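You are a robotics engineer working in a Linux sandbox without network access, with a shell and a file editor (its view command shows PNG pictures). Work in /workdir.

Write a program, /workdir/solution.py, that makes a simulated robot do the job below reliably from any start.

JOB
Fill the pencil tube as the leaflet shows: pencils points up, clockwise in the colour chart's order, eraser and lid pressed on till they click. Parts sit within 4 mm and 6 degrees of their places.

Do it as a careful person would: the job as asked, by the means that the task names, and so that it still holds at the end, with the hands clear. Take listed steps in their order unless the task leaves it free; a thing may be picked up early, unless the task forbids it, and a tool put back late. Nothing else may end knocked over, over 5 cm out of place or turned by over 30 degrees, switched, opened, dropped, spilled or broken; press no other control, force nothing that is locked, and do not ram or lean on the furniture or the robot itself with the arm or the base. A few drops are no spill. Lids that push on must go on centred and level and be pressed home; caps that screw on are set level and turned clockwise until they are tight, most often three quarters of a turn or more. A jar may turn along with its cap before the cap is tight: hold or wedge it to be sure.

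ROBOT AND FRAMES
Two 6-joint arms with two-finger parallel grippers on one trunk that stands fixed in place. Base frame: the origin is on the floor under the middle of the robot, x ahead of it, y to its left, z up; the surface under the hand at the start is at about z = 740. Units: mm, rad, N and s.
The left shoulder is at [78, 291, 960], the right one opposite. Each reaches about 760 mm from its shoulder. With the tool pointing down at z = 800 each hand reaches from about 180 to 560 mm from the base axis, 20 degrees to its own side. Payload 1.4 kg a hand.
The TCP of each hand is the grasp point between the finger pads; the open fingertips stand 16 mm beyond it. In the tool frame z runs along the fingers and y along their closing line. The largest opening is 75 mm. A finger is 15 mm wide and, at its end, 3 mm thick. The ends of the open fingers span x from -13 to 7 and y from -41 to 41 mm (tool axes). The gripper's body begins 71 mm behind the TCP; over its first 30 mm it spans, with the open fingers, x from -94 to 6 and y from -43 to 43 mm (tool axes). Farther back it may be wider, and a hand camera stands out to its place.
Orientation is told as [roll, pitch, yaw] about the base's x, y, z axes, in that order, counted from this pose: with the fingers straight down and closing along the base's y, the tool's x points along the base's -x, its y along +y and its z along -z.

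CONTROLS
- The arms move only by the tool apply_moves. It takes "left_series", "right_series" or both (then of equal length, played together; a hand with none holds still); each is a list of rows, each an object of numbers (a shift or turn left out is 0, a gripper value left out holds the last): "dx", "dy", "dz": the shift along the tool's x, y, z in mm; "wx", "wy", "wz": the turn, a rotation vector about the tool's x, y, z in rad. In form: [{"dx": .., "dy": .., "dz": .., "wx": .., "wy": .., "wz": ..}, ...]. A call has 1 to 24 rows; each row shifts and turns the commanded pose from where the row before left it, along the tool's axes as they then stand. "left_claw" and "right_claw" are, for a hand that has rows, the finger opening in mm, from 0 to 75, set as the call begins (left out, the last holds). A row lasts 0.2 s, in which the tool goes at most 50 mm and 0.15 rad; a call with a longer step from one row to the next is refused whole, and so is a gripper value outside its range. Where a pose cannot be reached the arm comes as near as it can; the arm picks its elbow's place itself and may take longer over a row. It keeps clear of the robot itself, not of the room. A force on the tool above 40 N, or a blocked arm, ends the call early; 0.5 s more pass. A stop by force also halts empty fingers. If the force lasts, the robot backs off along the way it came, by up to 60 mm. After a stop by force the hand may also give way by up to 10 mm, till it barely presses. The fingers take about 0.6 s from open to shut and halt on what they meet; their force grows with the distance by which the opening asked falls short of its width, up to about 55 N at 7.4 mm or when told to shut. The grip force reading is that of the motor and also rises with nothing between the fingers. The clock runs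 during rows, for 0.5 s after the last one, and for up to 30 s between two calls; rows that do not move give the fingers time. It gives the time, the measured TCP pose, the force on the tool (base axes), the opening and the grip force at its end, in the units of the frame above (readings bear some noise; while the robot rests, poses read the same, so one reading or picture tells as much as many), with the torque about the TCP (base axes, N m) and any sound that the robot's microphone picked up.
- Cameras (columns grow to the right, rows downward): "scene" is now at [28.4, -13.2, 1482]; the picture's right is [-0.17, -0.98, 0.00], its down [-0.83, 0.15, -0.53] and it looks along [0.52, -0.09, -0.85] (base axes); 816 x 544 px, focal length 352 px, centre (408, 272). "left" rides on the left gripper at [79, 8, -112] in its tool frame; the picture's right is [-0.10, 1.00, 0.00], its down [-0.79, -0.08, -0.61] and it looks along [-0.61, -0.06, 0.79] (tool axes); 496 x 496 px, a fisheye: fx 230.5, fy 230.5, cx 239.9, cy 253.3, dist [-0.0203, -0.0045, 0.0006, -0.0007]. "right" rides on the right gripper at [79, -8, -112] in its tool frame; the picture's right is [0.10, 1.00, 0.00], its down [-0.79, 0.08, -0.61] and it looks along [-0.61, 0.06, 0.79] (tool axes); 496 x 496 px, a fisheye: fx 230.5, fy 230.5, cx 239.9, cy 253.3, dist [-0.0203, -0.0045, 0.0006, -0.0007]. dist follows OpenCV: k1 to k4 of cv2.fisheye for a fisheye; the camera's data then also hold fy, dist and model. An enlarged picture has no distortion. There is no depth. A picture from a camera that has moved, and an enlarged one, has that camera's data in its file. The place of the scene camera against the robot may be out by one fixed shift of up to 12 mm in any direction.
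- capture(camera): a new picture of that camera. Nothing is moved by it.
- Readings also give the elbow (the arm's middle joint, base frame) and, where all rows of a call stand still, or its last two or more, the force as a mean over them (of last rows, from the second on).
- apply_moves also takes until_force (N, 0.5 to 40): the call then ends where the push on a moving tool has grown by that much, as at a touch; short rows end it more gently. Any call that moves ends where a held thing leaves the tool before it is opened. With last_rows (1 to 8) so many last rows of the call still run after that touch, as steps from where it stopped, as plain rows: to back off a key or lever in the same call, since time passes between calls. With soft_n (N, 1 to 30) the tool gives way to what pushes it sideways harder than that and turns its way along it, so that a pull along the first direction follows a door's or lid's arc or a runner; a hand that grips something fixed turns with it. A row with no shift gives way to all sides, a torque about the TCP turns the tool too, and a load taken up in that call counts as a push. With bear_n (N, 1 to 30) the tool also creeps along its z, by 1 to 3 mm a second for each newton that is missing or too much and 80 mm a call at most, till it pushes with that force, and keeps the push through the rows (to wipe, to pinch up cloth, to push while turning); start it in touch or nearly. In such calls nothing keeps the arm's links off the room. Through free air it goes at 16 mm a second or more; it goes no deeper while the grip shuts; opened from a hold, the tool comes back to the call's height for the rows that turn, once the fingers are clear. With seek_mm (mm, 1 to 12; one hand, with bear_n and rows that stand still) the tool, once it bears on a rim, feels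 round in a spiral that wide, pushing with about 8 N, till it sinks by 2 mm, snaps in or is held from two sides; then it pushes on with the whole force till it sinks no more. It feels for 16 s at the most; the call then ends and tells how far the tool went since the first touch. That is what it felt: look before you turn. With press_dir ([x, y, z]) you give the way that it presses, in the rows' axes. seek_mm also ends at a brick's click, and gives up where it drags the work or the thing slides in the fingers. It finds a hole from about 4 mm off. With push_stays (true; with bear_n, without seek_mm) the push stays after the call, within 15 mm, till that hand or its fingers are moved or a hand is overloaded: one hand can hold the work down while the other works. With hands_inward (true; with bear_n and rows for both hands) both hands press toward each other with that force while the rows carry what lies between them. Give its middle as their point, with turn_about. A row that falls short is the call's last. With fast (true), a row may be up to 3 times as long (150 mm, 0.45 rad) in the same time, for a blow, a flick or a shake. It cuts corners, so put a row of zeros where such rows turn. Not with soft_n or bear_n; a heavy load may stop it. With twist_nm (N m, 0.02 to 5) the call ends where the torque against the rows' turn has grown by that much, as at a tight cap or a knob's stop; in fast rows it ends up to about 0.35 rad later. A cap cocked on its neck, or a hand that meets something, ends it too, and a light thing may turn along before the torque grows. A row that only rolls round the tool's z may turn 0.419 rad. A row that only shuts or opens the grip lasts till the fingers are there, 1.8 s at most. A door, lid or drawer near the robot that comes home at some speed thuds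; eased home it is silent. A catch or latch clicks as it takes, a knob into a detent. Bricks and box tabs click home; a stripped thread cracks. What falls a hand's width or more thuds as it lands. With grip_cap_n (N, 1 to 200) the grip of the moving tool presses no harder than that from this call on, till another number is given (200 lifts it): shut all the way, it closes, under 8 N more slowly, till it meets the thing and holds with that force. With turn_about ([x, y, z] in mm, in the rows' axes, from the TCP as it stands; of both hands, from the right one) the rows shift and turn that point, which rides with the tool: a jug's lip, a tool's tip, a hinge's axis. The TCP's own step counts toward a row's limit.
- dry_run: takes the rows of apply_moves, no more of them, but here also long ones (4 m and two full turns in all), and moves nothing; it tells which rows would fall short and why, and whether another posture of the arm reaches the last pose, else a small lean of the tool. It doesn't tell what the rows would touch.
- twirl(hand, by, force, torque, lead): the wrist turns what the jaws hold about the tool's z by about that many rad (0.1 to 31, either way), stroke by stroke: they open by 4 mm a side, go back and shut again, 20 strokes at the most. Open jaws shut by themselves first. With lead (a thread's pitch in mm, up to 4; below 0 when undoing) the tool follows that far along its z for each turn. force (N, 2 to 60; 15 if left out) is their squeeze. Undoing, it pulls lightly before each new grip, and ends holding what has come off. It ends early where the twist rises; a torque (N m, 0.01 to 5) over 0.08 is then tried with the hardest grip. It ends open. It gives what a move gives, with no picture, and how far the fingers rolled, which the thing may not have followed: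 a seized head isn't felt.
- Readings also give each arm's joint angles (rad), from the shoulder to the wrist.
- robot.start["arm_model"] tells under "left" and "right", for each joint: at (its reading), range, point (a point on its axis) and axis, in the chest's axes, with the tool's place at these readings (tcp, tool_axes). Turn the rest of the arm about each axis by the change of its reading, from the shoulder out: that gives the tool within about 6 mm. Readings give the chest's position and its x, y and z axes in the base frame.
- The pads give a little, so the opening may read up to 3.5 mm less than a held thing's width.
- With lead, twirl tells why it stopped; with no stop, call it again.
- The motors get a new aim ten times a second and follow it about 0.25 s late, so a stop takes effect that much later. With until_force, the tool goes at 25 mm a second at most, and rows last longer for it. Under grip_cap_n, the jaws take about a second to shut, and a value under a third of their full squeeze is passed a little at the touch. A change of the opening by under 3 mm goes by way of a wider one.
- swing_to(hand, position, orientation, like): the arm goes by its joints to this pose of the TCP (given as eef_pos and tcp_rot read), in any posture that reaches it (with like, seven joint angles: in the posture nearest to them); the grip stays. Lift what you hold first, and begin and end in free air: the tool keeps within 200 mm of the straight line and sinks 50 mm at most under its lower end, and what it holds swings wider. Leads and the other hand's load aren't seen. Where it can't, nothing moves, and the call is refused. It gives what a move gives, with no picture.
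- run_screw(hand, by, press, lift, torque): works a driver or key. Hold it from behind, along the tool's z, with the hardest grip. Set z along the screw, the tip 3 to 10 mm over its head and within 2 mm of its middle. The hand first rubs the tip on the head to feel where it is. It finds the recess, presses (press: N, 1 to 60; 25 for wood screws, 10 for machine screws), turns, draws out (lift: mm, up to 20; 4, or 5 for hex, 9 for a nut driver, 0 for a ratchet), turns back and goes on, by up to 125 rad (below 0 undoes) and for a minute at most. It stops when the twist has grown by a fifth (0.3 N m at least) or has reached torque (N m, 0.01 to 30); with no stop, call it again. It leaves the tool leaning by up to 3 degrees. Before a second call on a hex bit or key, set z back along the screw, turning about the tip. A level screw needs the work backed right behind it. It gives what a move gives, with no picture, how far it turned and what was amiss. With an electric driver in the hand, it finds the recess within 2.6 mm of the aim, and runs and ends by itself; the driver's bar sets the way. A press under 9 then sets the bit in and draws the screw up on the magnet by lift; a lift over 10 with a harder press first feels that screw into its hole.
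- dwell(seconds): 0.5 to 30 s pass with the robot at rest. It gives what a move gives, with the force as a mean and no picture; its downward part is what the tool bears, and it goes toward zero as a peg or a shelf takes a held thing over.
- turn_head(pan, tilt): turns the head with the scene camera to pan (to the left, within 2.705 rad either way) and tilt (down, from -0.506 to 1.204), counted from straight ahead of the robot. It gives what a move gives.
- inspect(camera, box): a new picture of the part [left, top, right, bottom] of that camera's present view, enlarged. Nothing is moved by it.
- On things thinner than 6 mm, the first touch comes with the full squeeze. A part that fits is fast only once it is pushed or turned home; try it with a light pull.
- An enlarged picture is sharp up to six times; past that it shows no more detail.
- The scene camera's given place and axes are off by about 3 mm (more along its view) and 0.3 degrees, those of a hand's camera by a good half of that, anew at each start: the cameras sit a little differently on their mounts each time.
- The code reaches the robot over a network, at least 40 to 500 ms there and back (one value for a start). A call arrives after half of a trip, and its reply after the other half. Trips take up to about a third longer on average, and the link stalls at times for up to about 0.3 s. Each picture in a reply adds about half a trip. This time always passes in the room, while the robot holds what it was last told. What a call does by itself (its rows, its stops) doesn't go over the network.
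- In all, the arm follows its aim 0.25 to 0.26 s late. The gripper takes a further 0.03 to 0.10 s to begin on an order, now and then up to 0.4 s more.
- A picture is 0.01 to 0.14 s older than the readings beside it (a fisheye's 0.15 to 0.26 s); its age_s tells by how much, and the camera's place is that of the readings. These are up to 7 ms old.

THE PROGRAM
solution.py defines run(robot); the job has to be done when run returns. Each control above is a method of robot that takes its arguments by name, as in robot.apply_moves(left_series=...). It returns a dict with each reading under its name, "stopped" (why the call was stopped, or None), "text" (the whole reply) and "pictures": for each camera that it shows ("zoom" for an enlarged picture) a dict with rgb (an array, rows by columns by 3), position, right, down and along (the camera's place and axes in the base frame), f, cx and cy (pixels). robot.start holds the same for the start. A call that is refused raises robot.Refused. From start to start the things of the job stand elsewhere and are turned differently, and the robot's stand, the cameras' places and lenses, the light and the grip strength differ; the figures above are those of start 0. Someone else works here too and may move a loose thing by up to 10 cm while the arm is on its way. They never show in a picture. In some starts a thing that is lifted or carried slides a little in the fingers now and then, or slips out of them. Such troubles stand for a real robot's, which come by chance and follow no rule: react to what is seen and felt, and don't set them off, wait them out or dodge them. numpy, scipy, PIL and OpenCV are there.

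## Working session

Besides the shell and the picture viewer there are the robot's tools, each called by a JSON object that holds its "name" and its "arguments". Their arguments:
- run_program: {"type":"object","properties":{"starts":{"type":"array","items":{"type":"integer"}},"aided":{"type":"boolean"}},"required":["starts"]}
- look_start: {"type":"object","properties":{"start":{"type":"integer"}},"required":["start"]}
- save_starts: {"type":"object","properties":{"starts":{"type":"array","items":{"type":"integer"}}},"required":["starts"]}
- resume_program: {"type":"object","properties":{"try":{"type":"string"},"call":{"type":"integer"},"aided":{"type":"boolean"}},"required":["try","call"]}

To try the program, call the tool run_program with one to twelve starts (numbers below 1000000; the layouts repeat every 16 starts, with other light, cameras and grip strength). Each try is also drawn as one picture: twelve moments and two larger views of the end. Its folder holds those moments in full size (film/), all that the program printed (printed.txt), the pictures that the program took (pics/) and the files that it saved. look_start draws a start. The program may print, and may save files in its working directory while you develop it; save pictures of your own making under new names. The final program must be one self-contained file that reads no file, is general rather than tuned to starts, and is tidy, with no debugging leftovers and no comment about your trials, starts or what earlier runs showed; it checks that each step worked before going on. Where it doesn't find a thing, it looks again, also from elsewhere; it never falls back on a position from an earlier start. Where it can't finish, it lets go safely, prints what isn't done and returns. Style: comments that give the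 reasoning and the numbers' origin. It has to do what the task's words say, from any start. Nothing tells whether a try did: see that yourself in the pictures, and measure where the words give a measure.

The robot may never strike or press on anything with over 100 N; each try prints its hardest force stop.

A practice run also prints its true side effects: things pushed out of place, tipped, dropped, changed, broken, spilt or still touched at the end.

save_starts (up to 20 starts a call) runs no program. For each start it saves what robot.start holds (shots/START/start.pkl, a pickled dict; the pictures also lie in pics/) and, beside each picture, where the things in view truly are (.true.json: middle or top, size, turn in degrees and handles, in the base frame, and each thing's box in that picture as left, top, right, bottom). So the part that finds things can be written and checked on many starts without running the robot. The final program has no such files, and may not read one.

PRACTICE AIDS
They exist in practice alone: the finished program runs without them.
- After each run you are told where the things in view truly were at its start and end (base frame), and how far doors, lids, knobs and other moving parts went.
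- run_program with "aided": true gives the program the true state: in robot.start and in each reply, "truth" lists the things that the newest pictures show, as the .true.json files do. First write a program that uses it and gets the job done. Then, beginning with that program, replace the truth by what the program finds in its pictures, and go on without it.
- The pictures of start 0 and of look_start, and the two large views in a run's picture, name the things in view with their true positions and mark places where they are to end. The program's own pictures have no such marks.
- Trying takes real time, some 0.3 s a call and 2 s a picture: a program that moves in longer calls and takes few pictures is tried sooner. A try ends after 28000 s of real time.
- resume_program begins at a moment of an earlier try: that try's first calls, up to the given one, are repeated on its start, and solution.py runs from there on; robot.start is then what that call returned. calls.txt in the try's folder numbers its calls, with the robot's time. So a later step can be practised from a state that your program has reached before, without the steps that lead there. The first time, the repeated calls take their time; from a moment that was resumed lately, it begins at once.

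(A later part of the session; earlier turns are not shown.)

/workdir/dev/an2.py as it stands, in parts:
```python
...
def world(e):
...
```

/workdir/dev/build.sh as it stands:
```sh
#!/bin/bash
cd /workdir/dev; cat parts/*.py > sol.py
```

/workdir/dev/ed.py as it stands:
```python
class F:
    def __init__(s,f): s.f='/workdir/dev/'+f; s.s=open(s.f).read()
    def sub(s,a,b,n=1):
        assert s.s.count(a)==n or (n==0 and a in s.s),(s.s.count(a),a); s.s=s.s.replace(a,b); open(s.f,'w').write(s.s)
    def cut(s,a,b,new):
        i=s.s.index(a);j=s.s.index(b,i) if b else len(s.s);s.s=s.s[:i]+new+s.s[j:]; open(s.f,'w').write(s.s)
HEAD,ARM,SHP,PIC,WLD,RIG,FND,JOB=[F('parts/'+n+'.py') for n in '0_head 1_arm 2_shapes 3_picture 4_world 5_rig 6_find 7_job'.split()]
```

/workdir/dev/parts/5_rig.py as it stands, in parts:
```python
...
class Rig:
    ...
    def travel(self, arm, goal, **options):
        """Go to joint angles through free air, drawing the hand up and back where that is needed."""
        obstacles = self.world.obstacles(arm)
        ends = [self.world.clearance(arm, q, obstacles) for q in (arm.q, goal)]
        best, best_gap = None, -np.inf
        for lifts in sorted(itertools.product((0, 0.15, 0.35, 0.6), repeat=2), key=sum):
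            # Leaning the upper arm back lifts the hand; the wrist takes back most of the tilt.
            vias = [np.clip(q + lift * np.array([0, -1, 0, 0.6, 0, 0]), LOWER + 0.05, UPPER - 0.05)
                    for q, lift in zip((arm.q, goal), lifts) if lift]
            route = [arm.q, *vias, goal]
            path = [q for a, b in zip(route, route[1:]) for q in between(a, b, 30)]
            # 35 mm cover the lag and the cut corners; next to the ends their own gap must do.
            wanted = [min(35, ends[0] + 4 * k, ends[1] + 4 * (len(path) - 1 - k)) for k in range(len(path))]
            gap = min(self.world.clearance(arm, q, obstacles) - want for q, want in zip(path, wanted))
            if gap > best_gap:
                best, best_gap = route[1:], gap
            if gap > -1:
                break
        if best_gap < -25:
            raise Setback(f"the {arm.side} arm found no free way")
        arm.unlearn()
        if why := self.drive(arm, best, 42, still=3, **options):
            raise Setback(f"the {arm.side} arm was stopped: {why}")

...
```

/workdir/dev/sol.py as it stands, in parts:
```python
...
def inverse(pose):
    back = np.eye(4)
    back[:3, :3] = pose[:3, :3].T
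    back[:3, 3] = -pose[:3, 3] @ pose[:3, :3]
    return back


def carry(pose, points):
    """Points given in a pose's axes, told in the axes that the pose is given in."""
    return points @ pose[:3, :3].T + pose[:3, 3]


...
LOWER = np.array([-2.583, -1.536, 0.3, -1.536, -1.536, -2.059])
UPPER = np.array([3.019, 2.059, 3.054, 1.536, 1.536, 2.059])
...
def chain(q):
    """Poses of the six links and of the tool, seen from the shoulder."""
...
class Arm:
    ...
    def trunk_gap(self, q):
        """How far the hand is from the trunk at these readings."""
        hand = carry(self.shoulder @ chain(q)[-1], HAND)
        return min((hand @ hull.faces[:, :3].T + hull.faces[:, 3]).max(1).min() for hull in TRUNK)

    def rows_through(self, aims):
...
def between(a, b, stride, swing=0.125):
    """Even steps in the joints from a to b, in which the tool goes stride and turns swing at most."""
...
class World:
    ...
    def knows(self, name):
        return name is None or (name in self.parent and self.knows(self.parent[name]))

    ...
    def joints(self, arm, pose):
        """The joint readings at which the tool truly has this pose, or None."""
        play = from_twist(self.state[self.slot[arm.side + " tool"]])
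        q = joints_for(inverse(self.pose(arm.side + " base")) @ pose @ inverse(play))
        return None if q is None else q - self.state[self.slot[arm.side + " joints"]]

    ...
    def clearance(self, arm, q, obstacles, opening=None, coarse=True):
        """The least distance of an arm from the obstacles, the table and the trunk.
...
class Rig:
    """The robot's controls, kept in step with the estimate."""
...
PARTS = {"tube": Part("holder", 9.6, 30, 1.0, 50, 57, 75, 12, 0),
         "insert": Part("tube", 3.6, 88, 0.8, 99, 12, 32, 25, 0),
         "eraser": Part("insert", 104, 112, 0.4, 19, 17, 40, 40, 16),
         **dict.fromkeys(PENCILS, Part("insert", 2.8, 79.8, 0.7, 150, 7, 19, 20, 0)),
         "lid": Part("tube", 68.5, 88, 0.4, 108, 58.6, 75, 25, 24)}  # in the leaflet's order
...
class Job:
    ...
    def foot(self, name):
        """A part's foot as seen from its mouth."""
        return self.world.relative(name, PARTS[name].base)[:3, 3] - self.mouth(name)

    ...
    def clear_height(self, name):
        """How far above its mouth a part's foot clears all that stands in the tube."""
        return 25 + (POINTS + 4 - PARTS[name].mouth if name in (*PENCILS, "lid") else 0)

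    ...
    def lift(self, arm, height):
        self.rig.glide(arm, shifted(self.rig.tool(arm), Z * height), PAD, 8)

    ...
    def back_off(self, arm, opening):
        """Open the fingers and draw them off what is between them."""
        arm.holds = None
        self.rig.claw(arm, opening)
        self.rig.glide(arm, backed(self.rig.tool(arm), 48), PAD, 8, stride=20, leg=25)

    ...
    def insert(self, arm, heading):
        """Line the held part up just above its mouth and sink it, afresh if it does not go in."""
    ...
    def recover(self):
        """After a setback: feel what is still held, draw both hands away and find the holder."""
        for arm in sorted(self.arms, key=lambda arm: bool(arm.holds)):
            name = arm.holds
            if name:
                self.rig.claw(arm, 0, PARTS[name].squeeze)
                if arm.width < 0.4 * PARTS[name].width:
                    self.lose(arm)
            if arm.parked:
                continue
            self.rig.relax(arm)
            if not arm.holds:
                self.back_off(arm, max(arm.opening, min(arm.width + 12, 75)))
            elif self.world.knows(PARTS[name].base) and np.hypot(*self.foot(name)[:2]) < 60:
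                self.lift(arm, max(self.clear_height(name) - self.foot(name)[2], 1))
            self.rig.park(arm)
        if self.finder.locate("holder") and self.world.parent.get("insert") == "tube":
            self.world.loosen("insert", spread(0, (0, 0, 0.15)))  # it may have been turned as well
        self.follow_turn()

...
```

```bash
cd /workdir/dev; cat mock.py; sed -n '1,$p' /workdir/mock/5/log.txt | awk '$1+0>=165 && $1+0<=200' | cut -c1-200
```

```text
"""offline stand-in: ideal kinematics + friction, fits from the truth. usage: mock.py starts.. [-e event]"""
import sys,os,glob,json,pickle,time,traceback
sys.path.insert(0,'/workdir/dev')
import h,sol
from h import *
rng=np.random.default_rng(1)
def truths(s):
    T={}
    for k in range(s%16,48,16):
        for f in glob.glob(f'/workdir/shots/{k}/pics/*true.json'):
            for t in json.load(open(f))['things']: T.setdefault(NAMES.get(t['name'],t['name']),t)
    T.update({k:v for k,v in json.load(open('/workdir/dev/extra.json')).get(str(s%16),{}).items() if k not in T})
    P={}
    for n,t in T.items():
        if n in PENCILS:
            a=np.radians(t['yaw']+90);ax=np.array([np.cos(a),np.sin(a),0]);P[n]=along(np.array(t['centre'])+Z*.4-87.5*ax,ax,np.cross(Z,ax))
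        elif n in SHAPES: P[n]=frame([*t['centre'][:2],t['foot_top_z'][0]],Z*np.radians(t['yaw']))
    return P
class Mock:
    class Refused(Exception): pass
    def __init__(s,n,events=()):
        s.start=pickle.load(open(f'/workdir/shots/{n}/start.pkl','rb'));s.arms={k:Arm(k,s.start) for k in('left','right')}
        s.views={k:Picture(k,v) for k,v in s.start['pictures'].items()};s.w=World(s.arms,s.views);s.t=0;s.events=list(events);s.gap={};s.n=0
        P=truths(n);s.missing=[k for k in SHAPES if k not in P]
        for k,p in P.items(): s.w.attach(k,None,p,np.zeros(6))
        s.snapped=set();s.grip={k:None for k in s.arms}
    def put(s,n,parent,pose): s.w.attach(n,parent,pose,np.zeros(6))
    def apply_moves(s,**k):
        r={'stopped':None,'text':''};w=s.w;s.n+=1
        for side,arm in s.arms.items():
            rows=k.get(side+'_series')
            if not rows: continue
            assert 1<=len(rows)<=24
            c=k.get(side+'_claw');other=s.arms['left' if side=='right' else 'right']
            if c is not None:
                assert 0<=c<=75
                if c>0:
                    arm.width=c;n=s.grip[side];s.grip[side]=arm.holds=None
                    if n and s.grip[other.side]!=n:
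                        b=PARTS[n].base;T=w.relative(n,b);m=min(HOLES,key=lambda x:np.hypot(*(x-T[:3,3])[:2])) if n in PENCILS else Z*PARTS[n].mouth
                        if np.hypot(*(T[:3,3]-m)[:2])<3 and T[2,3]<m[2]: s.put(n,b,w.pose(b)@frame([*m[:2],PARTS[n].seat],Z*bearing(T[:,0])))
                        else: p=w.pose(n);p=shifted(p,Z*(TABLE-carry(p,SHAPES[n].skin)[:,2].min()));s.put(n,None,p);log('MOCK set down',n,p[:3,3],p[:3,2])
                elif not s.grip[side]:
                    arm.width=0.;pad=carry(w.pose(side+' tool'),PAD)
                    for n in PARTS:
                        p=carry(inverse(w.pose(n)),pad) if w.knows(n) else [99]*3
                        if np.hypot(*p[:2])<11 and 0<p[2]<SHAPES[n].height and not(n=='tube' and p[2]>80):
                            arm.width=PARTS[n].width-.5;s.grip[side]=arm.holds=n;other.holds=None if other.holds==n else other.holds;s.put(n,side+' tool',w.pose(n))
            cmd=chain(arm.aim)[-1]
            for row in rows:
                tw=np.array([row.get(x,0) for x in('dx','dy','dz','wx','wy','wz')]);assert np.linalg.norm(tw[:3])<=50 and np.linalg.norm(tw[3:])<=.15,tw
                cmd=cmd@from_twist(tw);a=joints_for(cmd);s.t+=.2
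                if a is None or room_left(a)<0 or arm.trunk_gap(a)<0: r['row out of reach']=1;arm.aim=arm.q.copy();break
                arm.aim=a;F=FRICTION+.0007*rng.standard_normal(6);arm.q=np.where(abs(a-arm.q)>FRICTION+1e-4,a-np.sign(a-arm.q)*F,arm.q)
                if len(rows)>6:
                    pad=carry(w.pose(side+' tool'),PAD)
                    g=w.clearance(arm,arm.q,w.obstacles(arm,[other.holds]))
                    if g<8: s.gap[s.n]=min(s.gap.get(s.n,99),round(float(g)))
            n=arm.holds
            if n and PARTS[n].press and n not in s.snapped and w.knows(PARTS[n].base):
                T=w.relative(n,PARTS[n].base)
                if np.hypot(*T[:2,3])<3 and T[2,3]<PARTS[n].seat+.8: r['heard']='snap';s.snapped.add(n)
            for e in list(s.events):
                if e(s,arm,r): s.events.remove(e)
        for side,arm in s.arms.items():
            T=w.pose(side+' tool')@frame(turn=-Y*np.pi)
            r.update({side+'_eef_pos':T[:3,3].tolist(),side+'_tcp_rot':[np.arctan2(T[2,1],T[2,2]),-np.arcsin(T[2,0]),np.arctan2(T[1,0],T[0,0])],side+'_width':arm.width,side+'_joint angles':[0]*7,side+'_force':[0,0,0],side+'_gripper_force':0})
        r['time']=round(s.t,1);return r
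    def swing_to(s,hand,position,orientation,like):
        arm=s.arms[hand];T=np.eye(4);T[:3,:3]=Rotation.from_euler('xyz',orientation).as_matrix();T[:3,3]=position
        a=joints_for(inverse(arm.shoulder)@T@frame(turn=Y*np.pi));assert abs(a-arm.aim).max()<.05,(a,arm.aim);arm.aim=a;return s.apply_moves()
    def data(s,camera,T,**k):
        d=dict(s.start['pictures'][camera]);d.update(position=T[:3,3],right=T[:3,0],down=T[:3,1],along=T[:3,2],**k);return d
    def capture(s,camera): return {'pictures':{camera:s.data(camera,s.w.pose(camera))}}
    def inspect(s,camera,box):
        v=s.views[camera];l,t,r,b=box;assert r>l and b>t and l>=0 and t>=0 and r<=v.size[0] and b<=v.size[1],box
        if v.fisheye is not None: raise_=max(np.hypot(x-v.centre[0],y-v.centre[1]) for x in(l,r) for y in(t,b))>250;assert not raise_,box
        k=min(v.size[0]/(r-l),v.size[1]/(b-t));c=np.array([l+r,t+b])/2
        if v.fisheye is None: return {'pictures':{'zoom':s.data(camera,s.w.pose(camera),f=v.focal*k,cx=(v.centre[0]-c[0])*k+v.size[0]/2,cy=(v.centre[1]-c[1])*k+v.size[1]/2)}}
        u=(np.array([[x,y] for x in(l,r) for y in(t,b)])-v.centre)/v.focal;a=np.linalg.norm(u,axis=1,keepdims=True)+1e-9;u=u*np.tan(a*(1+.022*a*a))/a
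        f=496/np.ptp(u,axis=0).max();m=(u.max(0)+u.min(0))/2
        return {'pictures':{'zoom':s.data(camera,s.w.pose(camera),f=f,cx=248-f*m[0],cy=248-f*m[1],model=None)}}
def fit(s,pic,name):
    start=s.relative(name,pic.camera);prior,m=s.doubt(name,pic.camera);prior+=np.diag(FIT_FLOOR**2)
    o,_=s.visible(pic,name,start,s.blinds(pic.camera))
    if len(o.points)<10: return None
    true=M.w.relative(name,pic.camera);tw=twist_of(inverse(start)@true)
    if name!='insert': tw=twist_of(inverse(start)@true@frame(turn=-Z*bearing((inverse(start)@true)[:,0])))
    else: a=bearing((inverse(start)@true)[:,0]);tw=twist_of(inverse(start)@true@frame(turn=-Z*round(a/.62832)*.62832))
    _,_,S,_=in_picture(pic,start,o);N=S.T@S/(0.6+.08*np.linalg.norm(S[:,:3],axis=1).mean())**2*.5;C=np.linalg.inv(np.linalg.inv(prior)+N);est=C@N@tw
    ok=est@np.linalg.solve(prior,est)<25
    return Fit(name,pic.camera,.8 if ok else .3,.8,len(S),est,C,prior,s.covariance@m.T@np.linalg.inv(prior),start)
def find(s,names,pictures,fresh=None):
    list(pictures)
    for n in names:
        s.world.forget(n)
        if M.w.knows(n) and M.w.parent[n] is None: s.world.attach(n,None,M.w.pose(n),spread(3,.004));s.rig.look('scene',[n])
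    return all(s.world.knows(n) for n in names)
def moved(name,d):
    def e(s,arm,r):
        if np.linalg.norm(s.w.pose(arm.side+' tool')[:3,3]-s.w.pose(name)[:3,3])<(260 if name=='holder' else 200) and (name=='holder')==bool(arm.holds):
            s.put(name,None,shifted(s.w.pose(name),np.array(d)));log('MOCK moved',name);return 1
    return e
def drop(name,place,yaw,lying=True,after=6):
    c=[0]
    def e(s,arm,r):
        c[0]+=arm.holds==name
        if c[0]>after:
            ax=np.array([np.cos(yaw),np.sin(yaw),0]);s.put(name,None,along(np.array([*place,TABLE+SHAPES[name].radius]),ax,np.cross(Z,ax)) if lying else frame([*place,TABLE]))
            s.grip[arm.side]=arm.holds=None;arm.width=0.;r['stopped']='left the tool';arm.aim=arm.q.copy();log('MOCK dropped',name);return 1
    return e
def like(o):
    def f(s,c,p):
        if c!='wood': return o(s,c,p)
        p=carry(s.pose,p);ok=(p[:,0]>300)&(p[:,0]<730)
        for n in M.w.parts:
            if not M.w.parent[n]: ok&=np.linalg.norm(p[:,None,:2]-carry(M.w.pose(n),SHAPES[n].skin)[::4,:2],axis=2).min(1)>(30 if n in PENCILS else 10)
        return ok*1.
    return f
Picture.like=like(Picture.like);Picture.share=lambda *a:0
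if __name__=='__main__':
    a=sys.argv[1:];ev=a[a.index('-e')+1] if '-e' in a else '';only=a[a.index('-p')+1].split(',') if '-p' in a else None
    n=int(a[0]);d=f'/workdir/mock/{n}';os.makedirs(d,exist_ok=True);os.chdir(d)
    World.fit=fit;Finder.find=find;h.LIGHT=True
    if only: 
        o=Job.persist;Job.persist=lambda s,k:o(s,k) if k in only or k not in PENCILS else True
    M=Mock(n,eval('['+ev+']'));t=time.time()
    try: sol.run(install(M))
    except Exception: print(traceback.format_exc(limit=-3))
    print('start',n,'calls',h.SPY.n,'t',round(time.time()-t),'missing',M.missing,'gaps',sorted(M.gap.items(),key=lambda x:x[1])[:4])
165  sr 1.8 10.9 18.8 -14.4 > -0.4 1.2 -1.3 r -0 3 1 
166 LOOK right f397 red:q0.80/58 d0.0 | [-118.   105.   247.4] lean [788 -18] sd [2.1 0.8 0.9]
167 CLAW right (0, 20) w6.5 grip 0 F[0 0 0] 
168 CLAW left (30,) w30 grip 0 F[0 0 0] 
169  sl 8.0 -14.2 17.3 10.6 > 0.2 1.2 -0.4 r -5 6 -23 
170  sl 8.0 -7.0 9.2 5.1 > 0.0 1.0 -0.1 r 1 1 0 
171  sl 8.0 -7.0 10.2 5.0 > 0.1 0.8 -1.0 r 2 2 -0 
172 TRAVEL left t=101.2 to [ 250.   539.6 1054.6] room 0.74 w30.0 
173 == approach 0.6897773216049028
174 TRAVEL right t=103.8 to [ 351.9 -151.7 1112.8] room 0.59 w6.5 
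175 LOOK right f265 red:q0.80/53 d0.9 | [ -5.5 -18.4 206.5] lean [-1  3] sd [2.4 2.3 1.8]
176 LOOK scene f2080 red:q0.80/38 d0.1 insert:q0.80/79 d0.0 tube:q0.80/128 d0.0 | [ -5.5 -18.3 206.6] lean [0 1] sd [1.2 0.6 1.6]
177  sr 1.5 0.6 0.4 -14.6 > 0.2 0.2 -0.2 r 1 -1 -1 
178 LOOK right f426 red:q0.80/22 d0.0 insert:q0.80/69 d0.0 tube:q0.80/109 d0.0 | [ -5.6 -17.9 192.3] lean [0 0] sd [0.6 0.7 0.7]
179 STOPPED left the tool
181  sr 2.5 0.0 0.0 -19.7 > 0.3 0.1 0.9 r 2 -4 -1 
181 PRINT red: the right arm was stopped: left the tool
181 == recover
182 CLAW right (0, 20) w0.0 grip 0 F[0 0 0] 
184 CLAW right (12.0,) w12.0 grip 0 F[0 0 0] 
185  sr 8.0 -10.0 -8.3 21.0 > -0.9 -0.4 1.2 r 1 -1 1 
186  sr 8.0 -5.5 -4.3 11.1 > 0.1 -0.7 0.9 r 7 0 7 
187  sr 8.0 -5.4 -5.0 12.0 > 0.1 -0.6 0.9 r -0 -3 1 
190 TRAVEL right t=109.2 to [ 189.4 -220.8 1170.4] room 0.74 w12.0 
190 PRINT red: the right arm was stopped: row out of reach
190 == recover
192 CLAW right (24.0,) w24.0 grip 0 F[0 0 0] 
193  sr 8.0 -13.0 -9.4 18.8 > 0.0 -0.8 -0.3 r -3 3 -0 
193  sr 8.0 -13.0 -10.3 18.5 > -13.0 -10.3 18.5 r -3 3 -0 
193 PRINT red: the right arm is at the end of its reach
193 == recover
195 CLAW right (36.0,) w36.0 grip 0 F[0 0 0] 
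195  sr 8.0 -13.1 -9.5 18.8 > -13.1 -9.5 18.8 r 0 0 0 
195 PRINT red: the right arm is at the end of its reach
195 == recover
197 CLAW right (48.0,) w48.0 grip 0 F[0 0 0] 
197  sr 8.0 -13.1 -9.5 18.8 > -13.1 -9.5 18.8 r 0 0 0 
197 PRINT red: the right arm is at the end of its reach
197 == recover
199 CLAW right (60.0,) w60.0 grip 0 F[0 0 0] 
199  sr 8.0 -13.1 -9.5 18.8 > -13.1 -9.5 18.8 r 0 0 0 
199 PRINT red: the right arm is at the end of its reach
199 == recover
```

```bash
cd /workdir/dev; export OMP_NUM_THREADS=1; sed -i "s/r\['row out of reach'\]=1;arm.aim/r['row out of reach']=1;log('MOCK unreachable',a,None if a is None else (room_left(a),arm.trunk_gap(a)),arm.aim);arm.aim/" mock.py; python3 mock.py 5 -p red,black -e "drop('red',[420,-250],2.5)" 2>&1 | tail -5; grep -n MOCK /workdir/mock/5/log.txt | head; python3 - <<'E'
import json
for l in open('/workdir/mock/5/joints.jsonl'):
    pass
E
ls /workdir/mock/5
```

```text
199 red: the right arm is at the end of its reach
201 red: the right arm is at the end of its reach
203 red: the right arm is at the end of its reach
205 Not fitted: red, orange, yellow, green, teal, blue, purple, pink, brown, black, lid
start 5 calls 205 t 25 missing [] gaps [(29, 3), (31, 3)]
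187:MOCK dropped red
197:MOCK unreachable [-2.8 -0.6  1.7  3.1  0.2  2.9] (np.float64(-1.5190358187481983), np.float64(105.08927839844091)) [ 0.4 -0.8  1.7  1.3 -0.2 -0.2]
L
joints.jsonl
log.txt
```

```bash
cd /workdir/dev; export OMP_NUM_THREADS=1; cat > dbg_tr.py <<'E'
import sys,runpy
sys.path.insert(0,'/workdir/dev')
import sol,numpy as np,itertools
from sol import *
o=Rig.travel
def tr(self,arm,goal,**k):
    obstacles=self.world.obstacles(arm)
    ends=[self.world.clearance(arm,q,obstacles) for q in (arm.q,goal)]
    out=[]
    for lifts in sorted(itertools.product((0, 0.15, 0.35, 0.6), repeat=2), key=sum):
        vias=[np.clip(q+lift*np.array([0,-1,0,0.6,0,0]),LOWER+0.05,UPPER-0.05) for q,lift in zip((arm.q,goal),lifts) if lift]
        route=[arm.q,*vias,goal]
        path=[q for a,b in zip(route,route[1:]) for q in between(a,b,30)]
        wanted=[min(35,ends[0]+4*k,ends[1]+4*(len(path)-1-k)) for k in range(len(path))]
        g=[self.world.clearance(arm,q,obstacles)-w for q,w in zip(path,wanted)]
        out.append((lifts,round(min(g)),int(np.argmin(g)),len(g)))
        if min(g)>-1: break
    print('TR',arm.side,np.round(arm.q,2),np.round(goal,2),np.round(ends),out,file=sys.stderr)
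    return o(self,arm,goal,**k)
Rig.travel=tr
sys.argv=sys.argv[1:]
runpy.run_path('/workdir/dev/mock.py',run_name='__main__')
E
python3 dbg_tr.py mock.py 5 -p red,black -e "drop('red',[420,-250],2.5)" 2>&1 | grep TR | cut -c1-600
```

```text
TR left [ 0.6  0.1  1.8  1.3 -0.   0.6] [ 0.9 -0.3  1.9  0.8  0.   0. ] [38. 20.] [((0, 0), -16, 4, 10), ((0, 0.15), -17, 2, 12), ((0.15, 0), -18, 6, 11), ((0.15, 0.15), -9, 9, 14), ((0, 0.35), -11, 1, 15), ((0.35, 0), -11, 10, 13), ((0.15, 0.35), -4, 0, 16), ((0.35, 0.15), -5, 13, 15), ((0, 0.6), -8, 0, 17), ((0.6, 0), -6, 12, 14), ((0.35, 0.35), -3, 16, 18), ((0.15, 0.6), -4, 0, 19), ((0.6, 0.15), -5, 14, 16), ((0.35, 0.6), -2, 18, 20), ((0.6, 0.35), -3, 17, 19), ((0.6, 0.6), -2, 19, 21)]
TR right [0.6 0.3 1.5 1.3 0.  0.6] [-0.9 -0.3  1.9  0.8  0.   0. ] [71. 20.] [((0, 0), -3, 15, 17), ((0, 0.15), -7, 14, 19), ((0.15, 0), -3, 15, 18), ((0.15, 0.15), -5, 17, 19), ((0, 0.35), -3, 20, 22), ((0.35, 0), 0, 19, 20)]
TR right [-0.9 -0.3  1.9  0.8  0.  -0. ] [0.3 0.6 1.4 0.5 0.  0. ] [19. 53.] [((0, 0), 4, 2, 23)]
TR right [ 0.3  0.9  1.3  0.4  0.  -0. ] [ 0.4  0.1  2.4  0.1 -0.2 -0.3] [24. 36.] [((0, 0), -6, 7, 9), ((0, 0.15), 1, 10, 11)]
TR right [ 0.3  0.   2.4  0.1 -0.2 -0.3] [-0.9 -0.3  1.9  0.8  0.   0. ] [11. 20.] [((0, 0), -7, 13, 17), ((0, 0.15), -22, 13, 19), ((0.15, 0), -10, 14, 18), ((0.15, 0.15), -24, 14, 20), ((0, 0.35), -28, 13, 22), ((0.35, 0), -14, 14, 18), ((0.15, 0.35), -26, 14, 23), ((0.35, 0.15), -25, 15, 20), ((0, 0.6), -28, 12, 25), ((0.6, 0), -18, 15, 19), ((0.35, 0.35), -26, 13, 22), ((0.15, 0.6), -28, 13, 26), ((0.6, 0.15), -27, 15, 21), ((0.35, 0.6), -31, 12, 25), ((0.6, 0.35), -31, 13, 23), ((0.6, 0.6), -37, 9, 25)]
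TR right [-0.9 -0.3  1.9  0.8  0.   0. ] [-0.1 -0.5  2.4  0.6  0.   0. ] [20.  3.] [((0, 0), -21, 2, 10), ((0, 0.15), -32, 4, 12), ((0.15, 0), -26, 3, 11), ((0.15, 0.15), -36, 4, 13), ((0, 0.35), -54, 9, 13), ((0.35, 0), -29, 7, 13), ((0.15, 0.35), -54, 10, 14), ((0.35, 0.15), -36, 10, 14), ((0, 0.6), -70, 10, 16), ((0.6, 0), -31, 11, 16), ((0.35, 0.35), -54, 11, 15), ((0.15, 0.6), -70, 10, 16), ((0.6, 0.15), -44, 11, 17), ((0.35, 0.6), -70, 11, 17), ((0.6, 0.35), -55, 12, 17), ((0.6, 0.6), -70, 12, 18)]
TR right [-0.1 -0.2  2.5  0.2 -0.  -0. ] [ 0.4 -0.1  2.   0.6 -0.2 -0.3] [24. 25.] [((0, 0), -32, 4, 7), ((0, 0.15), -12, 4, 10), ((0.15, 0), -23, 6, 9), ((0.15, 0.15), 0, 10, 11)]
TR right [ 0.3 -0.1  2.3  0.4 -0.2 -0.3] [-0.9 -0.3  1.9  0.8  0.   0. ] [24. 20.] [((0, 0), -10, 12, 16), ((0, 0.15), -22, 13, 18), ((0.15, 0), -13, 13, 17), ((0.15, 0.15), -22, 14, 19), ((0, 0.35), -20, 11, 21), ((0.35, 0), -15, 14, 18), ((0.15, 0.35), -25, 12, 22), ((0.35, 0.15), -24, 14, 20), ((0, 0.6), -26, 10, 24), ((0.6, 0), -30, 5, 20), ((0.35, 0.35), -25, 12, 22), ((0.15, 0.6), -25, 11, 25), ((0.6, 0.15), -30, 5, 22), ((0.35, 0.6), -27, 11, 25), ((0.6, 0.35), -36, 7, 24), ((0.6, 0.6), -39, 8, 26)]
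TR right [-0.9 -0.3  1.9  0.8  0.   0. ] [-0.5  0.8  1.3  0.5 -0.3 -0.5] [20. 46.] [((0, 0), 9, 0, 16)]
TR right [-0.5  1.   1.2  0.5 -0.3 -0.5] [ 0.4 -0.1  2.2  0.4 -0.1 -0.1] [25. 25.] [((0, 0), -5, 17, 19), ((0, 0.15), -5, 2, 23), ((0.15, 0), -5, 20, 22), ((0.15, 0.15), 0, 23, 24)]
TR right [ 0.4 -0.1  2.2  0.5 -0.1 -0.2] [-0.9 -0.3  1.9  0.8  0.   0. ] [29. 20.] [((0, 0), -9, 12, 16), ((0, 0.15), -21, 13, 18), ((0.15, 0), -12, 13, 17), ((0.15, 0.15), -20, 14, 19), ((0, 0.35), -22, 11, 21), ((0.35, 0), -15, 13, 18), ((0.15, 0.35), -23, 11, 21), ((0.35, 0.15), -23, 13, 19), ((0, 0.6), -21, 10, 24), ((0.6, 0), -45, 5, 20), ((0.35, 0.35), -22, 11, 21), ((0.15, 0.6), -23, 10, 24), ((0.6, 0.15), -45, 5, 21), ((0.35, 0.6), -27, 9, 24), ((0.6, 0.35), -45, 5, 23), ((0.6, 0.6), -45, 5, 25)]
TR left [ 0.9 -0.3  1.9  0.8 -0.   0. ] [-0.6  0.3  1.9  0.4 -0.3 -0.5] [23. 71.] [((0, 0), -2, 1, 22), ((0, 0.15), 0, 1, 23)]
TR left [-0.5  0.6  1.8  0.2 -0.3 -0.4] [-0.7  0.2  2.  -0.4  0.3  0.5] [ 18. 131.] [((0, 0), 9, 0, 13)]
TR right [-0.9 -0.3  1.9  0.8  0.   0. ] [-0.2 -0.1  1.6  0.7 -0.8  0.5] [20. 81.] [((0, 0), 5, 0, 14)]
TR left [-0.6  0.   2.1 -0.3  0.4  0.5] [ 0.9 -0.3  1.9  0.8  0.   0. ] [24. 20.] [((0, 0), -1, 23, 26)]
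TR right [ 0.1  0.   1.8  0.3 -0.6  0.7] [ 0.4 -0.2  1.7  0.9 -0.2 -0.2] [143.  77.] [((0, 0), 42, 8, 9)]
TR right [ 0.4 -0.3  1.7  1.  -0.2 -0.2] [-0.9 -0.3  1.9  0.8  0.   0. ] [65. 20.] [((0, 0), -3, 11, 14), ((0, 0.15), -5, 14, 16), ((0.15, 0), -6, 14, 17), ((0.15, 0.15), -5, 15, 17), ((0, 0.35), -3, 16, 18), ((0.35, 0), -5, 16, 19), ((0.15, 0.35), -3, 17, 19), ((0.35, 0.15), -5, 17, 19), ((0, 0.6), -2, 19, 21), ((0.6, 0), -2, 21, 23), ((0.35, 0.35), -3, 19, 21), ((0.15, 0.6), -2, 19, 21), ((0.6, 0.15), -5, 21, 23), ((0.35, 0.6), -2, 21, 23), ((0.6, 0.35), -3, 22, 24), ((0.6, 0.6), -2, 24, 26)]
```

```bash
cd /workdir/dev; export OMP_NUM_THREADS=1; cp -r parts parts_025b; cat > e1.py <<'E'
from ed import *
ARM.sub('''        """How far the hand is from the trunk at these readings."""
        hand = carry(self.shoulder @ chain(q)[-1], HAND)
        return min((hand @ hull.faces[:, :3].T + hull.faces[:, 3]).max(1).min() for hull in TRUNK)
''','''        """How far the hand is from the trunk, or the wrist from the first axis, at these readings."""
        links = chain(q)
        hand = carry(self.shoulder @ links[-1], HAND)
        gaps = [(hand @ hull.faces[:, :3].T + hull.faces[:, 3]).max(1).min() for hull in TRUNK]
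        return min(*gaps, (inverse(links[0]) @ links[4])[0, 3] - 20)  # over that axis the arm would flip
''')
RIG.sub('''            if gap > best_gap:
                best, best_gap = route[1:], gap
            if gap > -1:
                break
        if best_gap < -25:
''','''            options.append((gap - 6 * sum(lifts), gap, route[1:]))  # a detour has to gain something
            if gap > -1:
                break
        _, gap, best = max(options, key=lambda option: option[0])
        if gap < -25:
''')
RIG.sub('''        best, best_gap = None, -np.inf
''','''        options = []
''')
E
PYTHONPATH=. python3 e1.py; grep -n "options" parts/5_rig.py
```

```text
53:    def play(self, arm, aims, still=1, **options):
59:            options[arm.side + "_series"] = rows[first:first + 24]
60:            reply = self.robot.apply_moves(**options)
69:    def drive(self, arm, waypoints, stride, moved=np.ones(6), extra=np.zeros(6), **options):
85:        return self.play(arm, aims, **options)
87:    def travel(self, arm, goal, **options):
91:        options = []
101:            options.append((gap - 6 * sum(lifts), gap, route[1:]))  # a detour has to gain something
104:        _, gap, best = max(options, key=lambda option: option[0])
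108:        if why := self.drive(arm, best, 42, still=3, **options):
```

```bash
cd /workdir/dev; export OMP_NUM_THREADS=1; cat > e1.py <<'E'
from ed import *
RIG.sub("        options = []\n","        routes = []\n")
RIG.sub("options.append((gap - 6","routes.append((gap - 6")
RIG.sub("max(options, key=lambda option: option[0])\n        if gap","max(routes, key=lambda route: route[0])\n        if gap")
JOB.sub('''            if not arm.holds:
                self.back_off(arm, max(arm.opening, min(arm.width + 12, 75)))
            elif self.world.knows(PARTS[name].base) and np.hypot(*self.foot(name)[:2]) < 60:
                self.lift(arm, max(self.clear_height(name) - self.foot(name)[2], 1))
''','''            with suppress(Setback):  # where the straight way out ends, parking seeks another
                if not arm.holds:
                    self.back_off(arm, max(arm.opening, min(arm.width + 12, 75)))
                elif self.world.knows(PARTS[name].base) and np.hypot(*self.foot(name)[:2]) < 60:
                    self.lift(arm, max(self.clear_height(name) - self.foot(name)[2], 1))
''')
E
PYTHONPATH=. python3 e1.py; ./build.sh; (python3 mock.py 5 -p red,black -e "drop('red',[420,-250],2.5)" 2>&1 | tail -5) & (python3 mock.py 9 2>&1 | tail -3); wait
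```

```text
108 insert: the insert does not sit home
224 red: the right arm was stopped: left the tool
446 The pencil tube is filled and closed.
start 5 calls 446 t 85 missing [] gaps [(67, 0), (29, 3), (27, 5)]
1027 The pencil tube is filled and closed.
start 9 calls 1027 t 235 missing [] gaps []
```

```bash
cd /workdir/dev; awk '$1+0>=20 && $1+0<=135' /workdir/mock/5/log.txt | grep -v " s[lr] " | cut -c1-190
```

```text
20 LOOK scene f2087 green:q0.80/80 d0.0 
21 LOOK scene f2087 teal:q0.80/80 d0.0 
22 LOOK scene f2080 blue:q0.80/80 d0.0 
23 LOOK scene f2080 purple:q0.80/80 d0.0 
24 LOOK scene f2087 pink:q0.80/80 d0.0 
25 LOOK scene f2080 brown:q0.80/80 d0.0 
26 LOOK scene f2080 black:q0.80/80 d0.0 
26 == fit tube
27 LOOK scene f2080 tube:q0.80/160 d0.0 
27 == take tube 75
28 TRAVEL right t=11.4 to [ 562.8 -162.2  898.4] room 1.01 w75.0 
29 LOOK right f333 tube:q0.80/156 d0.0 
32 LOOK right f701 tube:q0.80/162 d0.0 
34 LOOK right f649 tube:q0.80/156 d0.0 
36 LOOK right f607 tube:q0.80/156 d0.0 
37 CLAW right (0, 12) w56.5 grip 0 F[0 0 0] 
38 == approach 0.7418282224850017
39 TRAVEL right t=18.6 to [ 380.  -154.7  854.6] room 0.70 w56.5 
40 LOOK right f455 tube:q0.80/126 d0.3 | [  2.2 -10.7  62.1] lean [-7 21] sd [2.7 2.4 2.6]
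41 LOOK right f586 tube:q0.80/32 d0.0 holder:q0.80/100 d0.1 | [  2.2 -10.8  62.1] lean [-7 21] sd [0.3 0.3 0.2]
43 == insert 0.7418282224850017
44 LOOK right f766 tube:q0.80/36 d0.0 holder:q0.80/43 d0.0 | [ 0.  -0.8 37.7] lean [-1  1] sd [0.3 0.2 0.4]
45 LOOK scene f2087 tube:q0.80/15 d0.0 holder:q0.80/76 d0.0 | [ 0.  -0.8 37.7] lean [-1  1] sd [0.2 0.2 0.3]
46 == sink 0.7418282224850017
52 LOOK right f783 tube:q0.80/41 d0.0 holder:q0.80/32 d0.0 | [ 0.   0.1 13.3] lean [ 2 -2] sd [0.6 0.2 0.4]
53 == release
55 CLAW right (75,) w75 grip 0 F[0 0 0] 
59 LOOK right f418 tube:q0.80/142 d0.0 holder:q0.80/88 d0.0 | [-0.   0.   9.6] lean [0 0] sd [0.4 0.3 0.3]
60 TRAVEL right t=28.6 to [ 249.8 -539.8 1054.2] room 0.74 w75.0 
62 LOOK scene f2080 tube:q0.80/138 d0.0 holder:q0.80/100 d0.0 | [0.  0.  9.6] lean [0 0] sd [0.2 0.2 0.2]
62 == fit insert
63 LOOK scene f2087 insert:q0.80/190 d0.0 
63 == take insert 32
64 TRAVEL right t=30.6 to [ 305.8 -319.1  948.2] room 0.66 w32.0 
65 LOOK right f748 insert:q0.80/183 d0.1 
68 LOOK right f699 insert:q0.80/181 d0.0 
70 LOOK right f618 insert:q0.80/181 d0.0 
72 LOOK right f564 insert:q0.80/169 d0.0 
73 CLAW right (0, 25) w11.5 grip 0 F[0 0 0] 
74 == approach 0.7418352340456956
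75 TRAVEL right t=38.0 to [ 371.4 -157.6  962.7] room 0.91 w11.5 
76 LOOK right f411 insert:q0.80/149 d0.2 | [  4.    1.9 110.6] lean [-8  0] sd [2.1 2.1 1.8]
77 LOOK right f763 insert:q0.80/31 d0.0 tube:q0.80/92 d0.0 holder:q0.80/25 d0.1 | [  3.9   1.9 110.6] lean [-8  0] sd [0.3 0.5 0.4]
78 == insert 0.7418352340456956
79 LOOK right f764 insert:q0.80/32 d0.0 tube:q0.80/92 d0.0 holder:q0.80/23 d0.0 | [-0.5  0.9 96.3] lean [2 0] sd [0.3 0.4 0.5]
80 LOOK scene f2080 insert:q0.80/89 d0.0 tube:q0.80/102 d0.0 holder:q0.80/90 d0.0 | [-0.5  0.9 96.3] lean [2 0] sd [0.2 0.3 0.4]
81 == sink 0.7418352340456956
86 LOOK right f758 insert:q0.80/97 d0.0 tube:q0.80/91 d0.0 holder:q0.80/19 d0.0 | [-0.7  0.4 65.5] lean [ 0 -4] sd [0.4 0.4 0.3]
90 LOOK right f836 insert:q0.80/103 d0.0 tube:q0.80/87 d0.0 holder:q0.80/11 d0.0 | [-0.2  0.1 41.8] lean [ 0 -2] sd [0.4 0.4 0.3]
94 LOOK right f859 insert:q0.80/115 d0.0 tube:q0.80/63 d0.0 holder:hid | [ 0.3 -0.3 18. ] lean [-1 -2] sd [0.4 0.5 0.3]
99 == release
101 CLAW right (32,) w32 grip 0 F[0 0 0] 
105 LOOK right f636 insert:q0.30/112 d15.1 tube:q0.80/128 d0.0 | [-0.   0.   3.6] lean [0 0] sd [0.8 0.8 2. ]
106 TRAVEL right t=52.8 to [ 250.  -540.  1054.3] room 0.74 w32.0 
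108 LOOK scene f2087 insert:q0.30/112 d15.2 tube:q0.80/138 d0.0 | [-0.   0.   3.6] lean [0 0] sd [0.8 0.8 2. ]
108 PRINT insert: the insert does not sit home
108 == recover
109 LOOK scene f2080 holder:q0.80/83 d0.0 
109 == fit insert
110 LOOK scene f2087 insert:q0.80/138 d9.0 | [ 7.9 -6.2 -6.9] lean [-20  14] sd [0.9 0.8 1.3]
110 == take insert 32
111 TRAVEL right t=55.8 to [ 350.2 -164.4  915.2] room 0.71 w32.0 
112 LOOK right f624 insert:q0.80/95 d2.3 | [ 7.9 -5.8 -7.7] lean [-21  14] sd [0.8 0.7 1. ]
115 LOOK right f608 insert:q0.80/73 d0.4 | [ 7.9 -5.7 -7.8] lean [-21  14] sd [0.8 0.7 1. ]
117 LOOK right f559 insert:q0.80/58 d0.2 | [ 7.8 -5.7 -7.8] lean [-21  14] sd [0.8 0.7 1. ]
118 CLAW right (0, 25) w11.5 grip 0 F[0 0 0] 
119 == approach 0.7417105235383542
120 TRAVEL right t=61.6 to [ 369.7 -154.4  961.2] room 0.95 w11.5 
121 LOOK right f384 insert:q0.80/148 d0.1 | [  1.3  -1.6 110.3] lean [-7  1] sd [2.  1.8 1.6]
122 LOOK right f736 insert:q0.80/31 d0.0 tube:q0.80/92 d0.2 holder:q0.80/24 d0.5 | [  1.3  -1.3 109.8] lean [-7  1] sd [0.3 0.4 0.4]
123 == insert 0.7417105235383542
124 LOOK right f755 insert:q0.80/32 d0.0 tube:q0.80/93 d0.0 holder:q0.80/26 d0.0 | [-0.  -0.3 95.5] lean [-2 -3] sd [0.3 0.4 0.5]
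125 LOOK scene f2080 insert:q0.80/89 d0.0 tube:q0.80/102 d0.0 holder:q0.80/93 d0.0 | [-0.  -0.3 95.5] lean [-2 -3] sd [0.2 0.3 0.4]
126 == sink 0.7417105235383542
132 LOOK right f811 insert:q0.80/49 d0.0 tube:q0.80/92 d0.0 holder:q0.80/19 d0.1 | [-0.6  0.1 67.6] lean [ 0 -4] sd [0.3 0.6 0.4]
```

```bash
cd /workdir/dev; awk '$1+0>=93 && $1+0<=106' /workdir/mock/5/log.txt | cut -c1-190; grep MOCK /workdir/mock/5/log.txt
```

```text
93  sr 0.6 -0.4 -0.4 -9.0 > 0.5 -0.1 -0.7 r 3 1 -43 F 0 0 0 push 0 z 18.0 
94 LOOK right f859 insert:q0.80/115 d0.0 tube:q0.80/63 d0.0 holder:hid | [ 0.3 -0.3 18. ] lean [-1 -2] sd [0.4 0.5 0.3]
95  sr 0.6 0.5 -0.1 -7.2 > 0.1 -0.2 -0.9 r 2 2 -43 F 0 0 0 push 0 z 11.7 
96  sr 0.6 0.1 -0.3 -4.0 > -0.6 -0.4 -1.9 r 3 1 -44 F 0 0 0 push 0 z 9.5 
97  sr 0.6 -0.6 -0.5 -3.0 > -0.2 -0.3 -1.8 r 5 -2 -44 F 0 0 0 push 0 z 8.4 
98  sr 0.6 -0.2 -0.3 -2.0 > -0.1 -0.2 -1.6 r 6 -3 -45 F 0 0 0 push 0 z 7.9 
99  sr 0.6 -0.1 -0.2 -2.0 > 6.6 2.8 4.1 r 10 -23 -29 F 0 0 0 push 2 z 1.9 
99 == release
101 CLAW right (32,) w32 grip 0 F[0 0 0] 
102  sr 8.0 -5.7 -5.8 23.4 > 0.5 -0.8 0.5 r 11 5 7 
103  sr 8.0 -2.6 -3.3 11.9 > 0.2 -0.5 0.9 r 1 -2 1 
104  sr 8.0 -2.4 -3.8 12.8 > 0.7 0.1 1.5 r 2 -4 1 
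105 LOOK right f636 insert:q0.30/112 d15.1 tube:q0.80/128 d0.0 | [-0.   0.   3.6] lean [0 0] sd [0.8 0.8 2. ]
106 TRAVEL right t=52.8 to [ 250.  -540.  1054.3] room 0.74 w32.0 
MOCK set down insert [ 366.5 -154.6  740.6] [0. 0. 1.]
MOCK dropped red
MOCK set down red [348.5 128.8 744.8] [ 0. -1. -0.]
```

```bash
cd /workdir/dev; cat wrapper.py; cp wrapper.py /workdir/solution.py; cp -r parts parts_026; cp sol.py sol_026.py; awk 'length>108' sol.py | wc -l; df -h /workdir | tail -1; du -sh /workdir/runs
```

```text
import sys
sys.path.insert(0,'/workdir/dev')
import h
from h import *
def run(robot):
    t0=time.time()
    try: sol.run(install(robot))
    except Exception: log(traceback.format_exc(limit=-3));print('CRASH')
    log('wall',time.time()-t0,h.SPY.wall,'cpu',time.process_time())
0
/dev/vda        252G   20G   62G  25% /
19G	/workdir/runs
```

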